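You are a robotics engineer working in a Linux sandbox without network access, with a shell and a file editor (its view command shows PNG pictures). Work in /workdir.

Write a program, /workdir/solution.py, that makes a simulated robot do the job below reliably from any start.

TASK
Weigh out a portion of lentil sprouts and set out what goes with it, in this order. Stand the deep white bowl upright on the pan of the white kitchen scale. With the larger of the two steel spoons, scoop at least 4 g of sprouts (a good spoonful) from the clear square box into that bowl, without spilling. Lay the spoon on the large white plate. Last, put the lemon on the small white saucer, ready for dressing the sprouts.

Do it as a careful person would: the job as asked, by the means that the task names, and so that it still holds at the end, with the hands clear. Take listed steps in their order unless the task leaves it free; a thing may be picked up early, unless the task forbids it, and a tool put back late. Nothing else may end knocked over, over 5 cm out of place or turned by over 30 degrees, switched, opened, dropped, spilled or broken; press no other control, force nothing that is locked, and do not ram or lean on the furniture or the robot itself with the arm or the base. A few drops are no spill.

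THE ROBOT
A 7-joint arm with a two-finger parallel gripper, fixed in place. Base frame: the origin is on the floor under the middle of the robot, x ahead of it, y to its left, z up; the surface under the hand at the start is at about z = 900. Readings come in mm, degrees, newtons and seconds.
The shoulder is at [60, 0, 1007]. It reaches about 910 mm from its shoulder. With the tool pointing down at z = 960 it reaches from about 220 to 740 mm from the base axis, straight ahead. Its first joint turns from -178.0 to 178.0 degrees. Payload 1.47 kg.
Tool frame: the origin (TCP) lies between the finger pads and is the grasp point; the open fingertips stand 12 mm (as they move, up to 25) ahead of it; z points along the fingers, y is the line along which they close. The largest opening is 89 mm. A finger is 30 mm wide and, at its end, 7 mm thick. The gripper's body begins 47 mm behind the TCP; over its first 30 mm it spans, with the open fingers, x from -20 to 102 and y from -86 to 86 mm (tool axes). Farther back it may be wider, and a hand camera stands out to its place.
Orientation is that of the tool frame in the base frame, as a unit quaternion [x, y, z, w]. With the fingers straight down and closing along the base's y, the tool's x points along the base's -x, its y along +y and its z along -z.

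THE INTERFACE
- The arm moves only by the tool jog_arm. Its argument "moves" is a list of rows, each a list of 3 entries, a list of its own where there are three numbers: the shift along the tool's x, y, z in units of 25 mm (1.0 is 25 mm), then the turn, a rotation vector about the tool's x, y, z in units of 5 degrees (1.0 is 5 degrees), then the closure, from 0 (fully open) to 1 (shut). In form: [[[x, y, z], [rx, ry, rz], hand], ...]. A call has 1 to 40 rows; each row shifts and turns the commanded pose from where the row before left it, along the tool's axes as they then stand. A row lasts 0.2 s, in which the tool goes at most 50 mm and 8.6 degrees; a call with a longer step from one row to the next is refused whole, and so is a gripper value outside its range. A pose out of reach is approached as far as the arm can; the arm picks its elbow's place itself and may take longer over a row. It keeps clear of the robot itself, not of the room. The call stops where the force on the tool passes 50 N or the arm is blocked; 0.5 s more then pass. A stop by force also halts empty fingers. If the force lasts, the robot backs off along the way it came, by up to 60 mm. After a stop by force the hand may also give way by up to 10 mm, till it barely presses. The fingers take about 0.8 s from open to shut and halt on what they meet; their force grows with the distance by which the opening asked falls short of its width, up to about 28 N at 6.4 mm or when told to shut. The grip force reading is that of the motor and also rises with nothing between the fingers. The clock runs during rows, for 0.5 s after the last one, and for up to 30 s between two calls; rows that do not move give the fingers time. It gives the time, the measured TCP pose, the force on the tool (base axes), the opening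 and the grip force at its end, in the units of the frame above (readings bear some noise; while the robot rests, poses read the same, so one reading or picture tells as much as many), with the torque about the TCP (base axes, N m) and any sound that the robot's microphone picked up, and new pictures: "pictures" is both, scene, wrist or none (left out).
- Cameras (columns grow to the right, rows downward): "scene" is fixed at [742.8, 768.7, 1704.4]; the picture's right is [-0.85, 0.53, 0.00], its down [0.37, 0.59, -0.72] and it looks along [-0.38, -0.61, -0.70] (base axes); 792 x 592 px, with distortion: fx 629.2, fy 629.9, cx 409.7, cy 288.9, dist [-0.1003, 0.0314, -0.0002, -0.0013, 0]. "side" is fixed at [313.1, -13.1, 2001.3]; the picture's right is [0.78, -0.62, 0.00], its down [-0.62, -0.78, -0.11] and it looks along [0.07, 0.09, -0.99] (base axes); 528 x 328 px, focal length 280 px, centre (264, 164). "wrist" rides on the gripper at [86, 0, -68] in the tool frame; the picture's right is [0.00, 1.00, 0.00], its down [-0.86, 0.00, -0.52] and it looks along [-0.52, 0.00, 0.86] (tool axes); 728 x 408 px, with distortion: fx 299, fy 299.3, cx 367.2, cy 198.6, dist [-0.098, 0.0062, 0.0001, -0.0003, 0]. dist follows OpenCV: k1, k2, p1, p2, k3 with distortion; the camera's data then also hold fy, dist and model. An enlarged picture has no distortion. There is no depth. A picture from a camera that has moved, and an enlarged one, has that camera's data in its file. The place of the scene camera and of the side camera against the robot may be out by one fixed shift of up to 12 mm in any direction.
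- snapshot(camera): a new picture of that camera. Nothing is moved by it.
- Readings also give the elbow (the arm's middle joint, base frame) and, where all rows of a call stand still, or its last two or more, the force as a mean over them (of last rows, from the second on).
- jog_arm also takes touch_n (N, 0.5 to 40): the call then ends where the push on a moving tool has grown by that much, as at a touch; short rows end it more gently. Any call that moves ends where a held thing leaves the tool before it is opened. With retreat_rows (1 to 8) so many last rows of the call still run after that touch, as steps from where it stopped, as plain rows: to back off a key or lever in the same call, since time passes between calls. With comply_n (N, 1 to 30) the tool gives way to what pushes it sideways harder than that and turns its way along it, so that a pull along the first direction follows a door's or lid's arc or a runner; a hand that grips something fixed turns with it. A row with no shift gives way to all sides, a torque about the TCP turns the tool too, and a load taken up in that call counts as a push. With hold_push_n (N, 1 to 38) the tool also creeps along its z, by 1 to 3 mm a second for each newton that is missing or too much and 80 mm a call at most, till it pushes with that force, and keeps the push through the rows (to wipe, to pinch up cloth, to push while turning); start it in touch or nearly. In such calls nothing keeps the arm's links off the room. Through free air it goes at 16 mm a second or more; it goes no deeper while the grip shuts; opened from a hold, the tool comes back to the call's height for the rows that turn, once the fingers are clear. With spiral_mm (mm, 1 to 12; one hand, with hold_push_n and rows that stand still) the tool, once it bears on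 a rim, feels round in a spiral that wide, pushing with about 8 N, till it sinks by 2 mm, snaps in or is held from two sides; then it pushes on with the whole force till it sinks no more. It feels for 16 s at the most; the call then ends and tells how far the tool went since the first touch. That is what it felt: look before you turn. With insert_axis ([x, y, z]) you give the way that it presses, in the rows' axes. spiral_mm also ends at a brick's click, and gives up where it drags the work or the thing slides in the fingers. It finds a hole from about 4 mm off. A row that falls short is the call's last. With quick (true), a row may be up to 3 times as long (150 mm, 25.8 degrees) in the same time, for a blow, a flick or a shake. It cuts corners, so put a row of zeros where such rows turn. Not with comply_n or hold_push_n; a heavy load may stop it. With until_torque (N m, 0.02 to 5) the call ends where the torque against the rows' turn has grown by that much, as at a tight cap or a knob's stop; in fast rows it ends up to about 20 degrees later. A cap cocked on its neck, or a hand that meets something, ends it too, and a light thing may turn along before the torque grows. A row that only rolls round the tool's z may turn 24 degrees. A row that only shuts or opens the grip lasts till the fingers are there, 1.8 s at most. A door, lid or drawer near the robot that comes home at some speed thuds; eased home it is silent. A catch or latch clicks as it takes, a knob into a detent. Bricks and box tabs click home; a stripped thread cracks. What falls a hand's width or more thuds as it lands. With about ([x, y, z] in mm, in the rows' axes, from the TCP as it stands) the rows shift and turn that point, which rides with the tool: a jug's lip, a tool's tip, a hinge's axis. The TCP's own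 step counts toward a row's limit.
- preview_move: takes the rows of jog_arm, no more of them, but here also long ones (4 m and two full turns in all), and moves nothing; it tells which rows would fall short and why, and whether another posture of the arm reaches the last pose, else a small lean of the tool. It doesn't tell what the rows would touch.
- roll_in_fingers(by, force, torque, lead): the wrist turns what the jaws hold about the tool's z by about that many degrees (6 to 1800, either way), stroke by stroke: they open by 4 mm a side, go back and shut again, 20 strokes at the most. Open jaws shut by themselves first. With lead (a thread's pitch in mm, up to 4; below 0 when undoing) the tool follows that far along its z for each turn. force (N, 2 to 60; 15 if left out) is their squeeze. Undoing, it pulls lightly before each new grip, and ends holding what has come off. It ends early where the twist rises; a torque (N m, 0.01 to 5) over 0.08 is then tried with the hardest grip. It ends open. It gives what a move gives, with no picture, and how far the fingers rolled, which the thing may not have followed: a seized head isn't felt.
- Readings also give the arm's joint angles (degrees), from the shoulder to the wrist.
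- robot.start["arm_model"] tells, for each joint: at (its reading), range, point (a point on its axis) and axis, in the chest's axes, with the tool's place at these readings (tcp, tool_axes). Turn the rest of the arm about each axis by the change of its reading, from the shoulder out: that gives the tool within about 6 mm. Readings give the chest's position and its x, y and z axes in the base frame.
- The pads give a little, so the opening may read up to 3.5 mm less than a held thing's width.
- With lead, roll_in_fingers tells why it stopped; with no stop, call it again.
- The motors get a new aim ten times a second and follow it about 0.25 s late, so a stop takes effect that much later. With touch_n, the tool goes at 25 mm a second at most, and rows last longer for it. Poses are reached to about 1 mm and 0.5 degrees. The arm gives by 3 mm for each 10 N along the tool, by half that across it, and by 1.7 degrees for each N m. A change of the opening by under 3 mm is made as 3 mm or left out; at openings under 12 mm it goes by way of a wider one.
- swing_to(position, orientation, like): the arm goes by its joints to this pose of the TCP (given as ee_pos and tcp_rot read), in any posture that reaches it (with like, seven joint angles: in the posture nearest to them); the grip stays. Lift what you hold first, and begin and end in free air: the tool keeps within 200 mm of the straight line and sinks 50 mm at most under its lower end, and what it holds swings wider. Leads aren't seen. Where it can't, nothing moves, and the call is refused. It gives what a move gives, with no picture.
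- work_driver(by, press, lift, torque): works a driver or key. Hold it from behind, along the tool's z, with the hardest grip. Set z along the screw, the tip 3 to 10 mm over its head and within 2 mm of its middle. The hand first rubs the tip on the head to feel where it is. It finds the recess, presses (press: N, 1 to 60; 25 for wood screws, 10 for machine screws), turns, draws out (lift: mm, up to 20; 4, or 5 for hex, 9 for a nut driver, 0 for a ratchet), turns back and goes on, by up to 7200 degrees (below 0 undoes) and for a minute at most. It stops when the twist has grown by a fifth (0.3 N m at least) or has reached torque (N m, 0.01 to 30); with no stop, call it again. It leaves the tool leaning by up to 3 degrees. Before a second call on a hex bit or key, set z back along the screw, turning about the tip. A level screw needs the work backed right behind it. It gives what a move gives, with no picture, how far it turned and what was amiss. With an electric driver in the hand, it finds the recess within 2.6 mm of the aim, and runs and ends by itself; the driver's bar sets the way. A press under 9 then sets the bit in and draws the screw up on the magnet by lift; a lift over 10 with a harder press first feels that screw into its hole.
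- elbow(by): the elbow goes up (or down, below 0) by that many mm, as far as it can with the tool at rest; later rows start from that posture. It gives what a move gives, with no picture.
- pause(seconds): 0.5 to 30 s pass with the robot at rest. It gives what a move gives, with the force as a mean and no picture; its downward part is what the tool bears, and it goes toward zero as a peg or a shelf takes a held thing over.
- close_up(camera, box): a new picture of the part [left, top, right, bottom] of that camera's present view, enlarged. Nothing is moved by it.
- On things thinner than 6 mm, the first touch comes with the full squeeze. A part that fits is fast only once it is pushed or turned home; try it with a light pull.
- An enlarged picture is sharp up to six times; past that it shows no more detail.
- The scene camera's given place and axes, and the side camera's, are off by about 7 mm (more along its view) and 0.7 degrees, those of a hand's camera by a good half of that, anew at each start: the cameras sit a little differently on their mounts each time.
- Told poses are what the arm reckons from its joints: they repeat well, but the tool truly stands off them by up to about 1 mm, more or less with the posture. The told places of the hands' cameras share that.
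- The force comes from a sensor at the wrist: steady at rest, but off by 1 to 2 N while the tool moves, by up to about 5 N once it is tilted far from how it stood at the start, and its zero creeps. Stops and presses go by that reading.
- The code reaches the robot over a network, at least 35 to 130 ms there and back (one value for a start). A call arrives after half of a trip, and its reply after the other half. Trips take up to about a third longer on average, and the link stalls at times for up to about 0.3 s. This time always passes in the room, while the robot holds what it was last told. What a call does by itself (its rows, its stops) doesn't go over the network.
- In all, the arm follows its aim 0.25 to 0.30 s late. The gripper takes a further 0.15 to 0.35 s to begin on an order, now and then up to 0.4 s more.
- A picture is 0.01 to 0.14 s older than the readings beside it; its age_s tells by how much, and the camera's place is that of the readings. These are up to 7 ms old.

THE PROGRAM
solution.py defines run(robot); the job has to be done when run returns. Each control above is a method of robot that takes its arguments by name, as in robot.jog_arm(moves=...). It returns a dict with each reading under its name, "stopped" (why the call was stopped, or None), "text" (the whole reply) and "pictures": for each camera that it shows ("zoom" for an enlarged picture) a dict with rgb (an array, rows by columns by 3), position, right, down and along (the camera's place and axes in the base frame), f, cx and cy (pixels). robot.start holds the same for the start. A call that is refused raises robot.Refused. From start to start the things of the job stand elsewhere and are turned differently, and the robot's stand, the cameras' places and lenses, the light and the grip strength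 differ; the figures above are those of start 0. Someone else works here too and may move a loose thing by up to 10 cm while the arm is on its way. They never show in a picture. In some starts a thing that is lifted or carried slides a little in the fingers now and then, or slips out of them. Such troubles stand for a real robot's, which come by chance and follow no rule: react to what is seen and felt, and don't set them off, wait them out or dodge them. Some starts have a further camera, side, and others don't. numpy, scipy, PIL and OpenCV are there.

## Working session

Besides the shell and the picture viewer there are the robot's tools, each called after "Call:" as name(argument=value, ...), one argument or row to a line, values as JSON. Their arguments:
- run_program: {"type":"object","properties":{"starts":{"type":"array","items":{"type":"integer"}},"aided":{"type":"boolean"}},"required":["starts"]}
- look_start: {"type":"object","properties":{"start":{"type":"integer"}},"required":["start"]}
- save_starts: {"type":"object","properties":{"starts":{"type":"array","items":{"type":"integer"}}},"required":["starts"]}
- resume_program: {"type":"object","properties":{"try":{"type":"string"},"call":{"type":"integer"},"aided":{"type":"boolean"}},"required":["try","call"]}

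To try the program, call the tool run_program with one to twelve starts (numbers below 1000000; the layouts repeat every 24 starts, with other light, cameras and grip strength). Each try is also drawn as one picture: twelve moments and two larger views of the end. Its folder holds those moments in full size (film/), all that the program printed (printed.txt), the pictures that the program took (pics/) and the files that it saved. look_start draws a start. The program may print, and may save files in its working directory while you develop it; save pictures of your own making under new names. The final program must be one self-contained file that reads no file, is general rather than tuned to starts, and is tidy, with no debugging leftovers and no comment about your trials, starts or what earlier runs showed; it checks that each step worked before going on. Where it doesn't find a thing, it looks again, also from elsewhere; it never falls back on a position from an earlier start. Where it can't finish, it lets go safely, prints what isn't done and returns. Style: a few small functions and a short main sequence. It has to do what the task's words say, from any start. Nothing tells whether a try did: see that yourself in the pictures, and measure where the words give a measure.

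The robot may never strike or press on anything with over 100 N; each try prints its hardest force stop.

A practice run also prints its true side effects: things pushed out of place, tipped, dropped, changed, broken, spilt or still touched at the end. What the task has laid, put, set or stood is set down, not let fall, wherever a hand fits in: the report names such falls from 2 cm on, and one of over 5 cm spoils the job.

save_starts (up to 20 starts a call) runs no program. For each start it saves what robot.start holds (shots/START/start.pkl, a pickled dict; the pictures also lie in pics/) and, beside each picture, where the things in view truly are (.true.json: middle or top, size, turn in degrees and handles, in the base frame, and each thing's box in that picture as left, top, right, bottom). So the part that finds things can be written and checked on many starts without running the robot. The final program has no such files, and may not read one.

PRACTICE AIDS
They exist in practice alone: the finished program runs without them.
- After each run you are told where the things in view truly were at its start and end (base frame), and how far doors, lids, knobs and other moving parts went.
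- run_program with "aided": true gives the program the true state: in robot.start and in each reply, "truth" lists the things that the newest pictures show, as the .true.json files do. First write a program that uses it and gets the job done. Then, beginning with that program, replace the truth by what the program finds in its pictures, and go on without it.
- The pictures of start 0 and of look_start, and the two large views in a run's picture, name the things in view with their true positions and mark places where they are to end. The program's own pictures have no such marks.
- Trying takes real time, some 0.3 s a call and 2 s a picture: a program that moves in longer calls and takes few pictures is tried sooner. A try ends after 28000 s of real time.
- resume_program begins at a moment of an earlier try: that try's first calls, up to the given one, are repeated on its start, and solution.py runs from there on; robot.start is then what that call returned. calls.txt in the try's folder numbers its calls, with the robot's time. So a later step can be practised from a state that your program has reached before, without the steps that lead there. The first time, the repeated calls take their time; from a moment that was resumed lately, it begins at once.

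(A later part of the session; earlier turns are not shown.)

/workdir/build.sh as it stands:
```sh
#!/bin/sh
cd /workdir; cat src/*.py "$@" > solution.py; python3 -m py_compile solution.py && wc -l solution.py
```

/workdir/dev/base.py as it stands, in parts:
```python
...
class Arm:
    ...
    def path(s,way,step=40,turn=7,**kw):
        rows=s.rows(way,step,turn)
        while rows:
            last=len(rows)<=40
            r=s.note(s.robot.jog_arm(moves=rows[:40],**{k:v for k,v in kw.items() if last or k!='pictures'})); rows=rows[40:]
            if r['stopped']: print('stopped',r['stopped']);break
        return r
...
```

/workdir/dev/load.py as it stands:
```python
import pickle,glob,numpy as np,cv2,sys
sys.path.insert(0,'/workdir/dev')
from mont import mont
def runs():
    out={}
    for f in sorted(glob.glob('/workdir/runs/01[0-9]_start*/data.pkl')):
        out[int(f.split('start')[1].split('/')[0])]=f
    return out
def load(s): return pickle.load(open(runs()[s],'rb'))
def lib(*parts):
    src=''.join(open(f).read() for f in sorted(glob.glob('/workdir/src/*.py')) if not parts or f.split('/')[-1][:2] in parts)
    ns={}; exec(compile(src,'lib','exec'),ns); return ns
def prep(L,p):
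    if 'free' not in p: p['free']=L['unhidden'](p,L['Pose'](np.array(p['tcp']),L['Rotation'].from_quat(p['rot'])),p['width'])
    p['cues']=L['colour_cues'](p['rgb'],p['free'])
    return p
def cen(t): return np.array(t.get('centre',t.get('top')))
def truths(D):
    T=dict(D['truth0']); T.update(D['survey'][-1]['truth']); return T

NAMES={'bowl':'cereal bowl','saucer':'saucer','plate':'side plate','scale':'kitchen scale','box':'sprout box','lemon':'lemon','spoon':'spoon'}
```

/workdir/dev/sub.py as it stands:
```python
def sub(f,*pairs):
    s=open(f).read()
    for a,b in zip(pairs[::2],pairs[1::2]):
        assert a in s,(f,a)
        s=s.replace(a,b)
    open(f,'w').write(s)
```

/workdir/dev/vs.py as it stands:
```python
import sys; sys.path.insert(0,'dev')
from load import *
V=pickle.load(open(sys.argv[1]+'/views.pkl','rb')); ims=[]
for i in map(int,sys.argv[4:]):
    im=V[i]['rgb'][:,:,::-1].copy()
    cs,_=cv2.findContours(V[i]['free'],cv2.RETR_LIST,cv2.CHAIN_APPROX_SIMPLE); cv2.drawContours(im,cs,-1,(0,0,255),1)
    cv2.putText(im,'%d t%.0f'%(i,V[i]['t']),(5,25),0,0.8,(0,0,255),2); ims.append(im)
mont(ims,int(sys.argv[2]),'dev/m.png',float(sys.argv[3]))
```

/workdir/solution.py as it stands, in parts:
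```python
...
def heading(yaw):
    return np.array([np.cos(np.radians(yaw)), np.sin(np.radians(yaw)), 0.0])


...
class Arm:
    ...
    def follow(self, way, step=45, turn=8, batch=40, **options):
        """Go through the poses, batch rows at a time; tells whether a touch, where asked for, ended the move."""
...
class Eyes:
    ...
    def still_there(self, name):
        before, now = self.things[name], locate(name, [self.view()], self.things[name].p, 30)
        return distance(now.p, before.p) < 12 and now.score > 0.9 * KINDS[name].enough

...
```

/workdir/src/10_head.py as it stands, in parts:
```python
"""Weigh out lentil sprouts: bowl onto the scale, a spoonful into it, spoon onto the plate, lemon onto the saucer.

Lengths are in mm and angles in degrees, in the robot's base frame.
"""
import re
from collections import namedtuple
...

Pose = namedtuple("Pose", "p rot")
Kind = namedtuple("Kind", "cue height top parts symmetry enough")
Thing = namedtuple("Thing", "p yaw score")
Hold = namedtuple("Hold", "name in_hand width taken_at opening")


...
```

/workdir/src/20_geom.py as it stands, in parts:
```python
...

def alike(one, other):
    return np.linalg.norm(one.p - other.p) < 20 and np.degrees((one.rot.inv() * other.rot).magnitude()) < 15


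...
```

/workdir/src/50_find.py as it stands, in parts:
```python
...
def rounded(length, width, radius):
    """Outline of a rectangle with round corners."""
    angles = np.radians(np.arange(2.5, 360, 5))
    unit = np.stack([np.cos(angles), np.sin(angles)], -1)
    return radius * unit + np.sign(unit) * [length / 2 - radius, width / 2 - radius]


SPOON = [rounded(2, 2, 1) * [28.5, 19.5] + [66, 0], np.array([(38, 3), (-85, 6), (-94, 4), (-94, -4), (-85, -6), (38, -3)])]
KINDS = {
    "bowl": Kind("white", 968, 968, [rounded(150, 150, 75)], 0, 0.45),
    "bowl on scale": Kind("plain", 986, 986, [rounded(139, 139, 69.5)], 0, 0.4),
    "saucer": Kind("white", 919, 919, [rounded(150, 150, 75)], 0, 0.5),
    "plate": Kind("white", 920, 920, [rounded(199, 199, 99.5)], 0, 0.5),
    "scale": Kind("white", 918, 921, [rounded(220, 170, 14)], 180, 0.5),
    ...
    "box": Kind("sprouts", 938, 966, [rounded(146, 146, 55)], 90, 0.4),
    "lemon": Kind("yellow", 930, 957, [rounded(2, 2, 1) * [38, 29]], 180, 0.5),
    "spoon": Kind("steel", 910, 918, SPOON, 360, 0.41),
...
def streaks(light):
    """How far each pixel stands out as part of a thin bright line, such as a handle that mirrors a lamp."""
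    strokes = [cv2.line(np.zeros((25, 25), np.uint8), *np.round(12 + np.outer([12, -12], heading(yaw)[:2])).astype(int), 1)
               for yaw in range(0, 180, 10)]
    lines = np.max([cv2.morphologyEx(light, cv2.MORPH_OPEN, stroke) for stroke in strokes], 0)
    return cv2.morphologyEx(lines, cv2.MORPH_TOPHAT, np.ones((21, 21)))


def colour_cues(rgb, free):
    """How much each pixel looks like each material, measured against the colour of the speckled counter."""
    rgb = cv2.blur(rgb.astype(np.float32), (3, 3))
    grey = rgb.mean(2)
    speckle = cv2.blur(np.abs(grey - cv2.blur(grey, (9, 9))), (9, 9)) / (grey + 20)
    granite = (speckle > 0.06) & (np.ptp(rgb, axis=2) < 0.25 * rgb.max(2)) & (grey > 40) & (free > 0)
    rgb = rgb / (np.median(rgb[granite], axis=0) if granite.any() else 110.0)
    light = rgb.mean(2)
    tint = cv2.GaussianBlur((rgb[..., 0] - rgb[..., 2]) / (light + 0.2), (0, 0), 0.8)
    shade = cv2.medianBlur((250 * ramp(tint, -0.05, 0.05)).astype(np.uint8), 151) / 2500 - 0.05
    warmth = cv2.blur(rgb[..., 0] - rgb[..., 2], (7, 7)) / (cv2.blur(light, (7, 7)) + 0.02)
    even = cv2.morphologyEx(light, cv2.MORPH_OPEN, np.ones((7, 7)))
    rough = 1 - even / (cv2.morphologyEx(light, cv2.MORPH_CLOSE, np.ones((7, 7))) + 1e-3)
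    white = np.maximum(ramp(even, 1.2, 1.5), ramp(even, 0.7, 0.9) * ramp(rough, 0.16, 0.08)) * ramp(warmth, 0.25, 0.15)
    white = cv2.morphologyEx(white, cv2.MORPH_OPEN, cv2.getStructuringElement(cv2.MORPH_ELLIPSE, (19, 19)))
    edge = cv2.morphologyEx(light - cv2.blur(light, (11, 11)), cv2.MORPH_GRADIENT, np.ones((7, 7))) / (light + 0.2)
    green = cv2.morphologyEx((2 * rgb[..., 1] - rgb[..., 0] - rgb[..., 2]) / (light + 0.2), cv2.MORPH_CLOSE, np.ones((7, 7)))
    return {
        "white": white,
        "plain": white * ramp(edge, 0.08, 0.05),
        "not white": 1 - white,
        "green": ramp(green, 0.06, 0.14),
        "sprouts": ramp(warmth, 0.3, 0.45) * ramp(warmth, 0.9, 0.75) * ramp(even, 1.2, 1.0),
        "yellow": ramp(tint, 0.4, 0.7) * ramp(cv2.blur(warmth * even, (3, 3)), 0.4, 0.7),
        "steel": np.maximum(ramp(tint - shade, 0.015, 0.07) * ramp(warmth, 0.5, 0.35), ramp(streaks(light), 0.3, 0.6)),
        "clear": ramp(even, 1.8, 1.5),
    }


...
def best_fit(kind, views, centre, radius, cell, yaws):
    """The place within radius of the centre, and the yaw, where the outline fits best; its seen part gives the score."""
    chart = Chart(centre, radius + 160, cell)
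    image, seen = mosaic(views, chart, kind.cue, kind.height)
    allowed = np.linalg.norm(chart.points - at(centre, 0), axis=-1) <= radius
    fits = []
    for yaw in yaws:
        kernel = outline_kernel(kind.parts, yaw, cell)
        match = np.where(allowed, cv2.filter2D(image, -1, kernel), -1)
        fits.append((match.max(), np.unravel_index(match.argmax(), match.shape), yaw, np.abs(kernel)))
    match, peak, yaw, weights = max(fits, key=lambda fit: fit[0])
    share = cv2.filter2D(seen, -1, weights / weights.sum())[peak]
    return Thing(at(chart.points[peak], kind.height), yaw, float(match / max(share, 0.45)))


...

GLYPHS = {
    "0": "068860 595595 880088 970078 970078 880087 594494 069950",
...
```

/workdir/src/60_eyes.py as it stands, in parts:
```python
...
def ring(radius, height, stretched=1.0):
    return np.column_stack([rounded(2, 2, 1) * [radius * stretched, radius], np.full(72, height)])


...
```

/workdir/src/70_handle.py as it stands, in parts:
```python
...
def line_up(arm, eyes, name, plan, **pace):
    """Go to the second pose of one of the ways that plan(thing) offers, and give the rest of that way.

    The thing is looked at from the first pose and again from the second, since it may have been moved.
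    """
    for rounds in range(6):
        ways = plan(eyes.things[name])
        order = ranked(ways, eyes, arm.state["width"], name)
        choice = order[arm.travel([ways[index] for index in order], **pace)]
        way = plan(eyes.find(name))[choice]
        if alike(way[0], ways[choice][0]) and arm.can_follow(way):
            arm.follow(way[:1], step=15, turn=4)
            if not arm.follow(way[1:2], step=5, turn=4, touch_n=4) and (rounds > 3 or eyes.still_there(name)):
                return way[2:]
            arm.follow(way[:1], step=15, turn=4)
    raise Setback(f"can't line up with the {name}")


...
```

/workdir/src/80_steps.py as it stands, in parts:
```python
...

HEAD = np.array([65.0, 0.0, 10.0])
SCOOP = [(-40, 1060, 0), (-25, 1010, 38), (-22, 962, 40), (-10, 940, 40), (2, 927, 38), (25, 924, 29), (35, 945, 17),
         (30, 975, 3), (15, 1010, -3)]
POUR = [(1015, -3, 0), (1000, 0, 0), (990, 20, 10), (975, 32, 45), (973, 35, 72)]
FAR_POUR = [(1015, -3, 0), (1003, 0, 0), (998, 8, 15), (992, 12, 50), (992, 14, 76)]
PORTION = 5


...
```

Call:
run_program(
  starts=[120,121,123,140],
  aided=true,
)

```text
start 120: the program ran to its end; ended at 465 s after 348 calls; force stops 0; side effects: none; picture: runs/026_start120/film.png
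truly, at the start (base frame, mm): cereal bowl middle [369.0, -221.0, 934.0], turned -104.0 degrees; kitchen scale pan top [643.0, -182.0, 918.0], turned -90.0 degrees; spoon middle [370.0, 30.0, 909.0], turned 0.0 degrees; sprout box middle [570.0, 50.0, 933.0], turned -90.0 degrees; side plate middle [391.0, 477.0, 910.0], turned -77.0 degrees; lemon middle [406.0, -50.0, 928.0], turned -163.0 degrees; saucer middle [557.0, 246.0, 909.0], turned -105.0 degrees
truly, at the end (base frame, mm): cereal bowl middle [646.0, -181.0, 952.0], turned 120.0 degrees; kitchen scale pan top [643.0, -182.0, 918.0], turned -90.0 degrees; spoon middle [391.0, 478.0, 923.0], turned 55.0 degrees; sprout box middle [570.0, 50.0, 933.0], turned -90.0 degrees; side plate middle [391.0, 477.0, 910.0], turned -77.0 degrees; lemon middle [551.0, 245.0, 933.0], turned 15.0 degrees; saucer middle [557.0, 246.0, 909.0], turned -105.0 degrees; bottle cap middle [734.0, 443.0, 1086.0], turned -70.0 degrees; oil bottle middle [734.0, 443.0, 996.0], turned -70.0 degrees; box lid middle [870.0, 150.0, 905.0], turned -90.0 degrees
truly, parts that move: kitchen scale tare button slides from 0 (shut) to 2 (open) mm: -0 at the start, -0 to -0 on the way, -0 at the end; kettle switch turns from 0 (shut) to 14 (open) degrees: 0 at the start, 0 to 0 on the way, 0 at the end; dial turns from 0 (shut) to 355 (open) degrees: 0 at the start, 0 to 0 on the way, 0 at the end; kettle lid turns from 0 (shut) to 82 (open) degrees: -0 at the start, -0 to -0 on the way, -0 at the end; mill head turns from 0 (shut) to 360 (open) degrees: 0 at the start, 0 to 0 on the way, 0 at the end
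Setback: forced redo bowl on scale
8 g of sprouts in the bowl
Setback: too few sprouts in the bowl
12 g of sprouts in the bowl
Setback: forced redo spoon on plate
Setback: forced drop
Setback: forced redo lemon
Done.

start 121: the program ran to its end; ended at 493 s after 348 calls; force stops 0; side effects: none; picture: runs/026_start121/film.png
truly, at the start (base frame, mm): cereal bowl middle [370.0, -250.0, 934.0], turned -90.0 degrees; kitchen scale pan top [643.0, -232.0, 918.0], turned -90.0 degrees; spoon middle [366.0, 0.0, 909.0], turned 139.0 degrees; sprout box middle [570.0, 0.0, 933.0], turned -90.0 degrees; side plate middle [362.0, 432.0, 910.0], turned -140.0 degrees; lemon middle [390.0, -120.0, 928.0], turned 0.0 degrees; saucer middle [667.0, 209.0, 909.0], turned 74.0 degrees; kitchen scale tare button middle [539.0, -287.0, 919.0], slid to -0.0 (shut 0.0, open 2.0); kitchen scale middle [625.0, -232.0, 909.0], turned -90.0 degrees
truly, at the end (base frame, mm): cereal bowl middle [650.0, -233.0, 952.0], turned 124.0 degrees; kitchen scale pan top [643.0, -232.0, 918.0], turned -90.0 degrees; spoon middle [363.0, 433.0, 922.0], turned 55.0 degrees; sprout box middle [570.0, 0.0, 933.0], turned -90.0 degrees; side plate middle [362.0, 432.0, 910.0], turned -140.0 degrees; lemon middle [664.0, 209.0, 932.0], turned 18.0 degrees; saucer middle [667.0, 209.0, 909.0], turned 74.0 degrees; bottle cap middle [734.0, 393.0, 1086.0], turned -70.0 degrees; oil bottle middle [734.0, 393.0, 996.0], turned -70.0 degrees; box lid middle [870.0, 100.0, 905.0], turned -90.0 degrees; fruit dish middle [875.0, 463.0, 938.0], turned -90.0 degrees
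truly, parts that move: kitchen scale tare button slides from 0 (shut) to 2 (open) mm: -0 at the start, -0 to -0 on the way, -0 at the end; kettle switch turns from 0 (shut) to 14 (open) degrees: 0 at the start, 0 to 0 on the way, 0 at the end; dial turns from 0 (shut) to 355 (open) degrees: 0 at the start, 0 to 0 on the way, 0 at the end; kettle lid turns from 0 (shut) to 82 (open) degrees: -0 at the start, -0 to -0 on the way, -0 at the end; top counter drawer slides from 0 (shut) to 475 (open) mm: 0 at the start, 0 to 0 on the way, 0 at the end; cupboard lamp switch rocker turns from -7 (shut) to 7 (open) degrees: -7 at the start, -7 to -7 on the way, -7 at the end
Setback: forced redo bowl on scale
7 g of sprouts in the bowl
Setback: too few sprouts in the bowl
10 g of sprouts in the bowl
Setback: forced redo spoon on plate
Setback: forced drop
Setback: forced redo lemon
Done.

start 123: the program ran to its end; ended at 908 s after 627 calls; force stops 0; side effects: none; picture: runs/026_start123/film.png
truly, at the start (base frame, mm): cereal bowl middle [154.0, -297.0, 934.0], turned -47.0 degrees; kitchen scale pan top [397.0, -513.0, 918.0], turned -135.0 degrees; spoon middle [392.0, -107.0, 909.0], turned 170.0 degrees; sprout box middle [509.0, -297.0, 933.0], turned -135.0 degrees; side plate middle [540.0, 30.0, 910.0], turned -38.0 degrees; lemon middle [297.0, -255.0, 928.0], turned -45.0 degrees; saucer middle [776.0, -37.0, 909.0], turned 41.0 degrees
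truly, at the end (base frame, mm): cereal bowl middle [400.0, -515.0, 952.0], turned 170.0 degrees; kitchen scale pan top [397.0, -513.0, 918.0], turned -135.0 degrees; spoon middle [395.0, -108.0, 909.0], turned 170.0 degrees; sprout box middle [509.0, -297.0, 933.0], turned -135.0 degrees; side plate middle [540.0, 30.0, 910.0], turned -38.0 degrees; lemon middle [297.0, -255.0, 928.0], turned -45.0 degrees; saucer middle [776.0, -37.0, 909.0], turned 41.0 degrees; kitchen scale tare button middle [284.0, -478.0, 919.0], slid to -0.0 (shut 0.0, open 2.0); kitchen scale middle [384.0, -500.0, 909.0], turned -135.0 degrees
truly, parts that move: kitchen scale tare button slides from 0 (shut) to 2 (open) mm: -0 at the start, -0 to -0 on the way, -0 at the end; kettle switch turns from 0 (shut) to 14 (open) degrees: 0 at the start, 0 to 0 on the way, 0 at the end; dial turns from 0 (shut) to 355 (open) degrees: 0 at the start, 0 to 0 on the way, 0 at the end; kettle lid turns from 0 (shut) to 82 (open) degrees: -0 at the start, -0 to -0 on the way, -0 at the end; left bowl cupboard door turns from 0 (shut) to 108 (open) degrees: 0 at the start, 0 to 0 on the way, 0 at the end
Setback: forced redo bowl on scale
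7 g of sprouts in the bowl
Setback: too few sprouts in the bowl
Setback: can't line up with the box
Setback: can't line up with the box
Setback: can't line up with the box
Setback: can't line up with the box
Setback: can't line up with the box
Not done: sprouts in the bowl, spoon on the plate, lemon on the saucer

start 140: the program ran to its end; ended at 467 s after 346 calls; force stops 0; side effects: none; picture: runs/026_start140/film.png
truly, at the start (base frame, mm): cereal bowl middle [445.0, -178.0, 934.0], turned -89.0 degrees; kitchen scale pan top [693.0, -132.0, 918.0], turned -90.0 degrees; spoon middle [382.0, 130.0, 909.0], turned 13.0 degrees; sprout box middle [620.0, 100.0, 933.0], turned -90.0 degrees; side plate middle [395.0, 458.0, 910.0], turned -22.0 degrees; lemon middle [388.0, 3.0, 928.0], turned 7.0 degrees; saucer middle [705.0, 323.0, 909.0], turned 157.0 degrees
truly, at the end (base frame, mm): cereal bowl middle [696.0, -129.0, 952.0], turned 130.0 degrees; kitchen scale pan top [693.0, -132.0, 918.0], turned -90.0 degrees; spoon middle [395.0, 460.0, 922.0], turned 53.0 degrees; sprout box middle [620.0, 100.0, 933.0], turned -90.0 degrees; side plate middle [395.0, 458.0, 910.0], turned -22.0 degrees; lemon middle [699.0, 324.0, 933.0], turned 19.0 degrees; saucer middle [705.0, 323.0, 909.0], turned 157.0 degrees; bottle cap middle [784.0, 493.0, 1086.0], turned -70.0 degrees; oil bottle middle [784.0, 493.0, 996.0], turned -70.0 degrees; box lid middle [920.0, 200.0, 905.0], turned -90.0 degrees; kitchen scale middle [675.0, -132.0, 909.0], turned -90.0 degrees
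truly, parts that move: kitchen scale tare button slides from 0 (shut) to 2 (open) mm: -0 at the start, -0 to -0 on the way, -0 at the end; kettle switch turns from 0 (shut) to 14 (open) degrees: 0 at the start, 0 to 0 on the way, 0 at the end; dial turns from 0 (shut) to 355 (open) degrees: 0 at the start, 0 to 0 on the way, 0 at the end; top counter drawer slides from 0 (shut) to 475 (open) mm: 0 at the start, 0 to 0 on the way, 0 at the end
Setback: forced redo bowl on scale
5 g of sprouts in the bowl
Setback: too few sprouts in the bowl
10 g of sprouts in the bowl
Setback: forced redo spoon on plate
Setback: forced drop
Setback: forced redo lemon
Done.
```

```bash
cd /workdir && awk '/too few/{f=1} f' runs/026_start123/log.txt | awk '/see spoon r130/{f=1} f' | cut -c1-200 | head -32; echo; grep -B8 -A22 "MOVED side plate \[372" runs/025_start111/log.txt | cut -c1-150
```

```text
  see spoon r130 v38 0.70 [ 393. -108.] 170 err [ 1. -1.]
298.8 [ -18  361 1038 -172  -30    0] [-36   3  21 101  -4 106 175] F [-2.8, 1.3, -0.3] w 33.5   
302.4 [ -18  360  964 -172  -30    0] [-23   5   7 111  -3  94 175] F [-2.9, 1.5, -0.6] w 33.5   touch
  see spoon r30 v39 0.73 [ 394. -108.] 170 err [ 2. -1.]
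306.2 [ -18  345  931 -172  -30    0] [-23   4   7 118  -3  88 175] F [-2.8, 1.1, -0.5] w 33.5   touch
307.9 [ -18  345  931 -172  -30    0] [-23   4   7 118  -3  88 175] F [-2.9, 1.2, -0.5] w 6.8   
309.3 [ -18  345  951 -172  -30    0] [-23   2   7 116  -3  91 175] F [-2.8, 1.5, -1.1] w 6.8 spoon  
310.5 [ -18  345 1030 -172  -30    0] [-22   0   6 106  -3 104 174] F [-2.8, 1.2, -1.2] w 6.8 spoon  
314.8 [ -26  457 1082  -42  -31    0] [-14 -20  -2 126 -30  58  65] F [3.1, -0.2, -2.6] w 6.8 spoon  
  in hand spoon off [ 1.  1. -0.] tilt 1 w 6.8
  see box r130 v40 0.77 [ 509. -294.] 48 err [0. 3.]
316.9 [ -26  458 1080  -42  -30    0] [-14 -19  -2 126 -29  57  64] F [2.8, -0.2, -2.7] w 6.8 spoon  
319.9 [ -29  489 1064  -39    7    0] [-18   7 -15  91   6  88  35] F [-0.9, 0.2, 0.0] w 6.8 spoon stopped in row 10: the force on the tool changed by as much  touch
322.5 [ -26  459 1081  -42  -30   -1] [-13 -19  -2 125 -29  58  65] F [2.8, -0.2, -2.4] w 6.8 spoon  
323.4 [ -26  459 1081  -42  -30    0] [-13 -19  -2 126 -30  57  65] F [2.9, -0.4, -2.6] w 6.8 spoon  
  in hand spoon off [ 2.  0. -0.] tilt 1 w 6.8
  see box r130 v41 0.76 [ 508. -294.] 48 err [-1.  3.]
325.5 [ -26  458 1080  -41  -30   -1] [-13 -19  -2 126 -29  58  64] F [3.1, -0.1, -2.4] w 6.8 spoon  
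328.3 [ -29  486 1065  -39    5    0] [-16   5 -15  95   4  85  37] F [-0.4, 0.3, 0.0] w 6.8 spoon stopped in row 10: the force on the tool changed by as much  touch
330.7 [ -26  458 1081  -42  -30    0] [-13 -19  -3 126 -30  58  65] F [2.8, -0.2, -2.1] w 6.8 spoon  
331.7 [ -26  458 1081  -42  -30    0] [-13 -19  -3 126 -29  58  65] F [2.9, -0.4, -2.7] w 6.8 spoon  
  in hand spoon off [ 2.  0. -0.] tilt 1 w 6.8
  see box r130 v42 0.76 [ 509. -295.] 45 err [0. 2.]
333.8 [ -26  459 1081  -42  -30    0] [-13 -19  -3 125 -29  58  65] F [2.9, -0.2, -2.4] w 6.8 spoon  
336.9 [ -29  490 1064  -39    8    0] [-17   8 -16  90   6  88  34] F [-0.9, 0.2, -0.1] w 6.8 spoon stopped in row 10: the force on the tool changed by as much  touch
339.5 [ -26  459 1080  -42  -30    0] [-12 -19  -3 126 -30  58  65] F [3.3, -0.9, -2.6] w 6.8 spoon  
340.4 [ -26  460 1082  -42  -30    0] [-12 -19  -3 126 -30  58  65] F [2.8, -0.4, -2.4] w 6.8 spoon  
  in hand spoon off [ 2. -0.  0.] tilt 1 w 6.8
  see box r130 v43 0.76 [ 509. -295.] 48 err [0. 2.]
342.4 [ -26  459 1081  -42  -30    0] [-12 -19  -4 125 -29  58  65] F [2.7, 0.1, -2.4] w 6.8 spoon  
345.4 [ -29  490 1062  -39    8    0] [-16   8 -16  91   7  88  35] F [-0.6, 0.2, 0.1] w 6.8 spoon stopped in row 10: the force on the tool changed by as much  touch
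348.1 [ -26  459 1081  -42  -30    0] [-12 -19  -4 125 -30  58  65] F [3.0, -0.3, -2.3] w 6.8 spoon  

140.0 [  55  561 1033    0  -11    0] [ 40   7  16 101  -2  61   2] F [0.1, 0.5, -0.5] w 7.0 spoon  
143.5 [ 55 560 971   0 -11   0] [ 40   9  16 109  -4  51   3] F [-0.2, 0.4, 0.2] w 7.0 spoon stopped in row 14: the force on the tool changed by as mu
145.1 [  55  561 1032    0  -11    0] [ 39   8  17 100  -3  62   2] F [0.3, 0.7, -0.1] w 7.0 spoon  
145.9 [  55  561 1032    0  -11    0] [ 39   7  17 101  -2  61   2] F [0.2, 0.4, 0.0] w 7.0 spoon  
  in hand spoon off [5. 1. 3.] tilt 24 w 7.0
  see plate r130 v23 0.79 [374. 449.] 0.0 err [ 2. -0.]
147.7 [  55  561 1033   -1  -11    0] [ 39   7  17 101  -3  61   2] F [0.3, 0.6, 0.1] w 7.0 spoon  
151.1 [ 55 562 967   0 -12   0] [ 39  10  17 109  -4  50   3] F [-0.2, -0.3, 3.4] w 7.0 spoon  touch
  MOVED side plate [372.0, 449.0, 910.0] -138.0 -> [373.0, 450.0, 914.0] -138.0 tilt 5
  in hand spoon off [5. 1. 3.] tilt 23 w 7.0
  see plate r30 v24 0.64 [374. 448.] 0.0 err [ 1. -2.]
154.2 [ 55 563 961   0 -12   0] [ 39  10  17 110  -4  49   3] F [-0.8, -1.2, 3.4] w 7.0 spoon stopped in row 9: the force on the tool changed by as mu
155.4 [ 55 561 958   0 -11   0] [ 39  11  17 109  -4  50   3] F [0.2, 0.6, 0.1] w 32.8   
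156.6 [ 55 554 993   0 -11   0] [ 39   8  17 107  -3  55   2] F [-0.1, 0.2, 0.1] w 32.8   
157.6 [  55  556 1052    0  -11    0] [38  6 17 99 -2 64  1] F [0.3, 0.5, 0.1] w 32.8   
158.9 [  55  467 1102    0  -25    0] [ 38 -22  14 125   8  52  -6] F [0.5, 0.5, 0.6] w 32.8   
  MOVED spoon [377.0, 455.0, 950.0] 55.0 -> [370.0, 443.0, 922.0] 56.0 tilt 5
  MOVED side plate [373.0, 450.0, 914.0] -138.0 -> [372.0, 449.0, 910.0] -138.0 tilt 0
  see spoon on plate r130 v25 0.70 [368. 441.] 56 err [-2. -2.]
163.1 [  21  400 1180    0    0    0] [ 22 -11   0  93   0  98   0] F [0.0, 0.4, 0.3] w 88.5   
164.6 [  22  302 1042  -26  -18    0] [ 17 -50   9 149  -2  65  28] F [-0.2, 0.1, 0.1] w 88.5   
  see lemon r130 v26 0.87 [347. 113.] 170 err [-4. -0.]
166.8 [  23  300 1043  -33  -18    0] [ 15 -50  11 148  -1  66  34] F [0.1, 0.4, 0.2] w 88.5   
169.9 [ 22 300 980 -32 -18   0] [ 15 -49  13 158  -1  56  35] F [0.2, 0.1, 0.2] w 88.5   touch
  see lemon r30 v27 0.85 [347. 114.] 167 err [-4.  1.]
174.2 [ 21 309 933 -32 -18   0] [ 14 -44  14 164  -1  45  36] F [0.1, 0.0, 0.3] w 88.5   touch
176.1 [ 21 309 934 -32 -18   0] [ 14 -44  14 164  -1  45  36] F [-0.2, -0.3, 2.7] w 53.8   
177.9 [  22  309 1019  -32  -18    0] [ 14 -48  12 152  -1  61  33] F [0.2, 0.0, -0.8] w 53.8 lemon  
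181.5 [  38  709 1020    0  -18    0] [ 26  36  19  65 -13  63   6] F [0.3, 0.0, -0.3] w 53.8 lemon  
  in hand lemon off [4. 1. 0.] tilt 0 w 53.8
  see saucer r130 v28 0.72 [619. 440.] 0.0 err [-1. -2.]
```

```bash
cd /workdir && grep -n -B1 -A1 "in hand spoon" runs/025_start111/log.txt | cut -c1-130 | head -30; python3 dev/vs.py runs/025_start111 3 0.6 15 16 17 18 20 24
```

```text
55-97.5 [  28  471 1080  -42  -14    0] [ 20 -10  12 112  -9  68  48] F [0.0, 0.0, -0.5] w 6.6 spoon  
56:  in hand spoon off [ 3. -0.  0.] tilt 5 w 6.6
57-  see box r130 v16 0.75 [568. 200.] 89 err [-2.  0.]
--
59-102.0 [  25  502 1057  -38   24    0] [ 13  24   7  70  10 106  35] F [0.5, 0.1, -0.4] w 6.6 spoon  touch
60:  in hand spoon off [3. 0. 0.] tilt 43 w 6.6
61-  see box r30 v17 0.48 [571. 200.] 89 err [1. 0.]
--
64-111.8 [   0  534 1032  -36  -17    0] [  8   1  -4 110 -13  57  46] F [0.4, 0.2, -0.5] w 7.0 spoon  
65:  in hand spoon off [4. 0. 3.] tilt 14 w 7.0
66-  see bowl on scale r130 v18 0.71 [649. -35.] 0.0 err [ 3. -4.]
--
68-114.8 [   0  537 1019  -36  -14    0] [  8   3  -4 108 -10  58  43] F [0.1, 0.2, -0.2] w 7.0 spoon  touch
69:  in hand spoon off [5. 0. 3.] tilt 17 w 7.0
70-  see bowl on scale r30 v19 0.54 [645. -31.] 0.0 err [-1. -0.]
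--
73-124.8 [   6  456 1103  -10  -23    0] [ 16 -22  -6 124  -9  55  17] F [-0.1, 0.6, -0.4] w 7.0 spoon  
74:  in hand spoon off [5. 1. 3.] tilt 12 w 7.0
75-  see display r130 v20 0.87 [539. -31.] 177 err None
--
77-130.6 [  55  558 1034    0  -11    0] [ 40   7  16 101  -2  61   1] F [0.2, 0.5, 0.0] w 7.0 spoon  
78:  in hand spoon off [5. 2. 2.] tilt 24 w 7.0
79-  see plate r130 v21 0.79 [373. 449.] 0.0 err [ 1. -0.]
--
83-138.3 [  55  561 1033    0  -11    0] [ 40   7  16 101  -2  61   2] F [0.2, 0.4, -0.4] w 7.0 spoon  
84:  in hand spoon off [5. 0. 2.] tilt 24 w 7.0
85-  see plate r130 v22 0.79 [373. 449.] 0.0 err [ 1. -0.]
--
89-145.9 [  55  561 1032    0  -11    0] [ 39   7  17 101  -2  61   2] F [0.2, 0.4, 0.0] w 7.0 spoon  
90:  in hand spoon off [5. 1. 3.] tilt 24 w 7.0
```

View /workdir/dev/m.png

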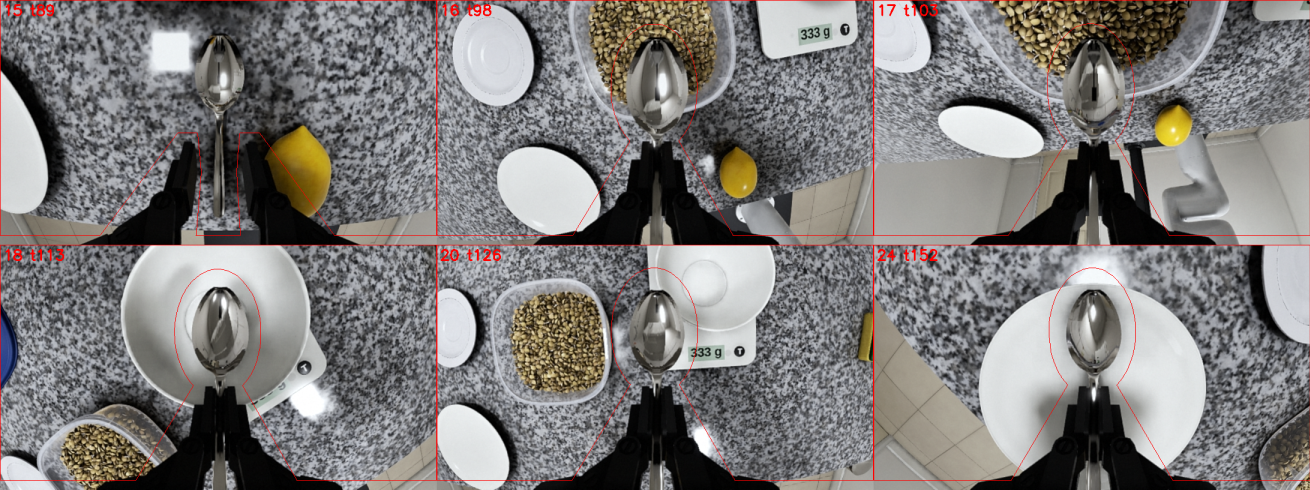

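```bash
cd /workdir && python3 - <<'E'
import sys; sys.path.insert(0,'dev')
from sub import sub
sub('src/20_geom.py','''def alike(one, other):
    return np.linalg.norm(one.p - other.p) < 20 and np.degrees((one.rot.inv() * other.rot).magnitude()) < 15
''','''def turn_between(one, other):
    return np.degrees((one.rot.inv() * other.rot).magnitude())


def alike(one, other):
    return np.linalg.norm(one.p - other.p) < 20 and turn_between(one, other) < 15
''')
sub('src/70_handle.py','''            if not arm.follow(way[1:2], step=5, turn=4, touch_n=4) and (rounds > 3 or eyes.still_there(name)):
''','''            guard = 4 + turn_between(*way[:2]) / 5  # the force reading drifts as the tool tilts
            if not arm.follow(way[1:2], step=5, turn=4, touch_n=guard) and (rounds > 3 or eyes.still_there(name)):
''')
E
grep -h "  read" runs/02[1-6]*/log.txt | sort | uniq -c; ./build.sh; awk 'length>120{print FILENAME": "FNR": "length}' src/*.py; python3 -m pyflakes solution.py 2>&1 | head; grep -h "stopped in row" runs/02[1-6]*/log.txt | awk '{print $(NF-12),$(NF-11),$(NF-10)}' | sort | uniq -c | head -0
python3 - <<'E'
import glob,re,collections
C=collections.Counter()
for f in glob.glob('/workdir/runs/02[1-6]*/log.txt'):
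    for l in open(f):
        if 'stopped in row' in l:
            m=re.match(r'[\d.]+ \[(.*?)\].* w [\d.]+ (\w*) stopped in row (\d+)',l)
            z=int(m[1].split()[2]); C[(m[2],z//5*5)]+=1
print(sorted(C.items()))
E
```

```text
     75   read 333
      1   read 337
      1   read 338
      3   read 339
     12   read 340
      6   read 341
      1   read 342
      2   read 343
      1   read 344
      1   read 345
857 solution.py
src/50_find.py: 12: 124
src/50_find.py: 33: 123
src/50_find.py: 55: 125
src/50_find.py: 97: 121
python3.13: No module named pyflakes
[(('', 950), 2), (('', 1030), 2), (('bowl', 980), 48), (('bowl', 985), 4), (('lemon', 930), 3), (('lemon', 935), 36), (('lemon', 940), 5), (('spoon', 940), 5), (('spoon', 945), 33), (('spoon', 950), 6), (('spoon', 955), 4), (('spoon', 960), 2), (('spoon', 970), 2), (('spoon', 1060), 26), (('spoon', 1065), 8)]
```

```bash
cd /workdir && python3 - <<'E'
import sys; sys.path.insert(0,'dev')
from sub import sub
sub('src/10_head.py','''"""Weigh out lentil sprouts: bowl onto the scale, a spoonful into it, spoon onto the plate, lemon onto the saucer.

Lengths are in mm and angles in degrees, in the robot's base frame.
"""''','''"""Weigh out lentil sprouts: bowl onto the scale, a spoonful into it, spoon onto the plate, lemon onto the saucer.

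Things are found by fitting their outlines to wrist pictures, and are looked at again just before they are touched.
Lengths are in mm and angles in degrees, in the robot's base frame.
"""''','''Pose = namedtuple("Pose", "p rot")
Kind = namedtuple("Kind", "cue height top parts symmetry enough")
Thing = namedtuple("Thing", "p yaw score")
Hold = namedtuple("Hold", "name in_hand width taken_at opening")
''','''Pose = namedtuple("Pose", "p rot")
Kind = namedtuple("Kind", "cue height top parts symmetry enough")  # how a thing looks, and the score that counts as seen
Thing = namedtuple("Thing", "p yaw score")  # where a thing was seen
Hold = namedtuple("Hold", "name in_hand width taken_at opening")  # what the fingers hold, and how they took it
'''.replace("# how a thing looks, and the score that counts as seen","# how a thing looks, and what score counts as seen"))
sub('src/50_find.py','''SPOON = [rounded(2, 2, 1) * [28.5, 19.5] + [66, 0], np.array([(38, 3), (-85, 6), (-94, 4), (-94, -4), (-85, -6), (38, -3)])]
''','''CIRCLE = rounded(2, 2, 1)
SPOON = [CIRCLE * [28.5, 19.5] + [66, 0], np.array([(38, 3), (-85, 6), (-94, 4), (-94, -4), (-85, -6), (38, -3)])]
''','[rounded(150, 150, 75)]','[75 * CIRCLE]','[rounded(139, 139, 69.5)]','[69.5 * CIRCLE]','[rounded(199, 199, 99.5)]','[99.5 * CIRCLE]','[rounded(2, 2, 1) * [38, 29]]','[CIRCLE * [38, 29]]',
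'''    strokes = [cv2.line(np.zeros((25, 25), np.uint8), *np.round(12 + np.outer([12, -12], heading(yaw)[:2])).astype(int), 1)
               for yaw in range(0, 180, 10)]
''','''    ends = [np.round(12 + np.outer([12, -12], heading(yaw)[:2])).astype(int).tolist() for yaw in range(0, 180, 10)]
    strokes = [cv2.line(np.zeros((25, 25), np.uint8), one, other, 1) for one, other in ends]
''','''    green = cv2.morphologyEx((2 * rgb[..., 1] - rgb[..., 0] - rgb[..., 2]) / (light + 0.2), cv2.MORPH_CLOSE, np.ones((7, 7)))
''','''    green = cv2.morphologyEx(3 * (rgb[..., 1] - light) / (light + 0.2), cv2.MORPH_CLOSE, np.ones((7, 7)))
''','''    """The place within radius of the centre, and the yaw, where the outline fits best; its seen part gives the score."""''','''    """The place near the centre, and the yaw, where the outline fits best; its seen part gives the score."""''',
'''GLYPHS = {''','''# The ink of each character in 8 rows of 6 cells, from 0 to 9.
GLYPHS = {''')
sub('src/60_eyes.py','rounded(2, 2, 1) * [radius * stretched, radius], np.full(72, height)','CIRCLE * [radius * stretched, radius], np.full(len(CIRCLE), height)')
sub('src/80_steps.py','''HEAD = np.array([65.0, 0.0, 10.0])
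SCOOP''','''HEAD = np.array([65.0, 0.0, 10.0])
# The head's way through the box: distance past its middle, height, pitch.
SCOOP''','''POUR = [(1015, -3, 0), (1000''','''# The head's way into the bowl: height, pitch, roll. The second way asks less of an outstretched arm.
POUR = [(1015, -3, 0), (1000''','''PORTION = 5
''','''PORTION = 5  # grams on the display, which rounds
''')
E
./build.sh; awk 'length>120{print FILENAME": "FNR": "length}' src/*.py
python3 - <<'E'
import ast,re
s=open('/workdir/solution.py').read(); t=ast.parse(s)
names=set()
for n in ast.walk(t):
    if isinstance(n,(ast.FunctionDef,ast.ClassDef)): names.add(n.name)
    if isinstance(n,ast.Name) and isinstance(n.ctx,ast.Store): names.add(n.id)
    if isinstance(n,ast.arg): names.add(n.arg)
print([n for n in names if len(re.findall(r'\b'+n+r'\b',s))<2])
print(sorted(((n.end_lineno-n.lineno+1,n.name) for n in ast.walk(t) if isinstance(n,ast.FunctionDef)))[-6:])
E
cp solution.py dev/final1.py
```

```text
862 solution.py
[]
[(15, 'weigh'), (16, 'spot'), (17, 'line_up'), (17, 'pick_up'), (22, 'survey'), (27, 'colour_cues')]
```

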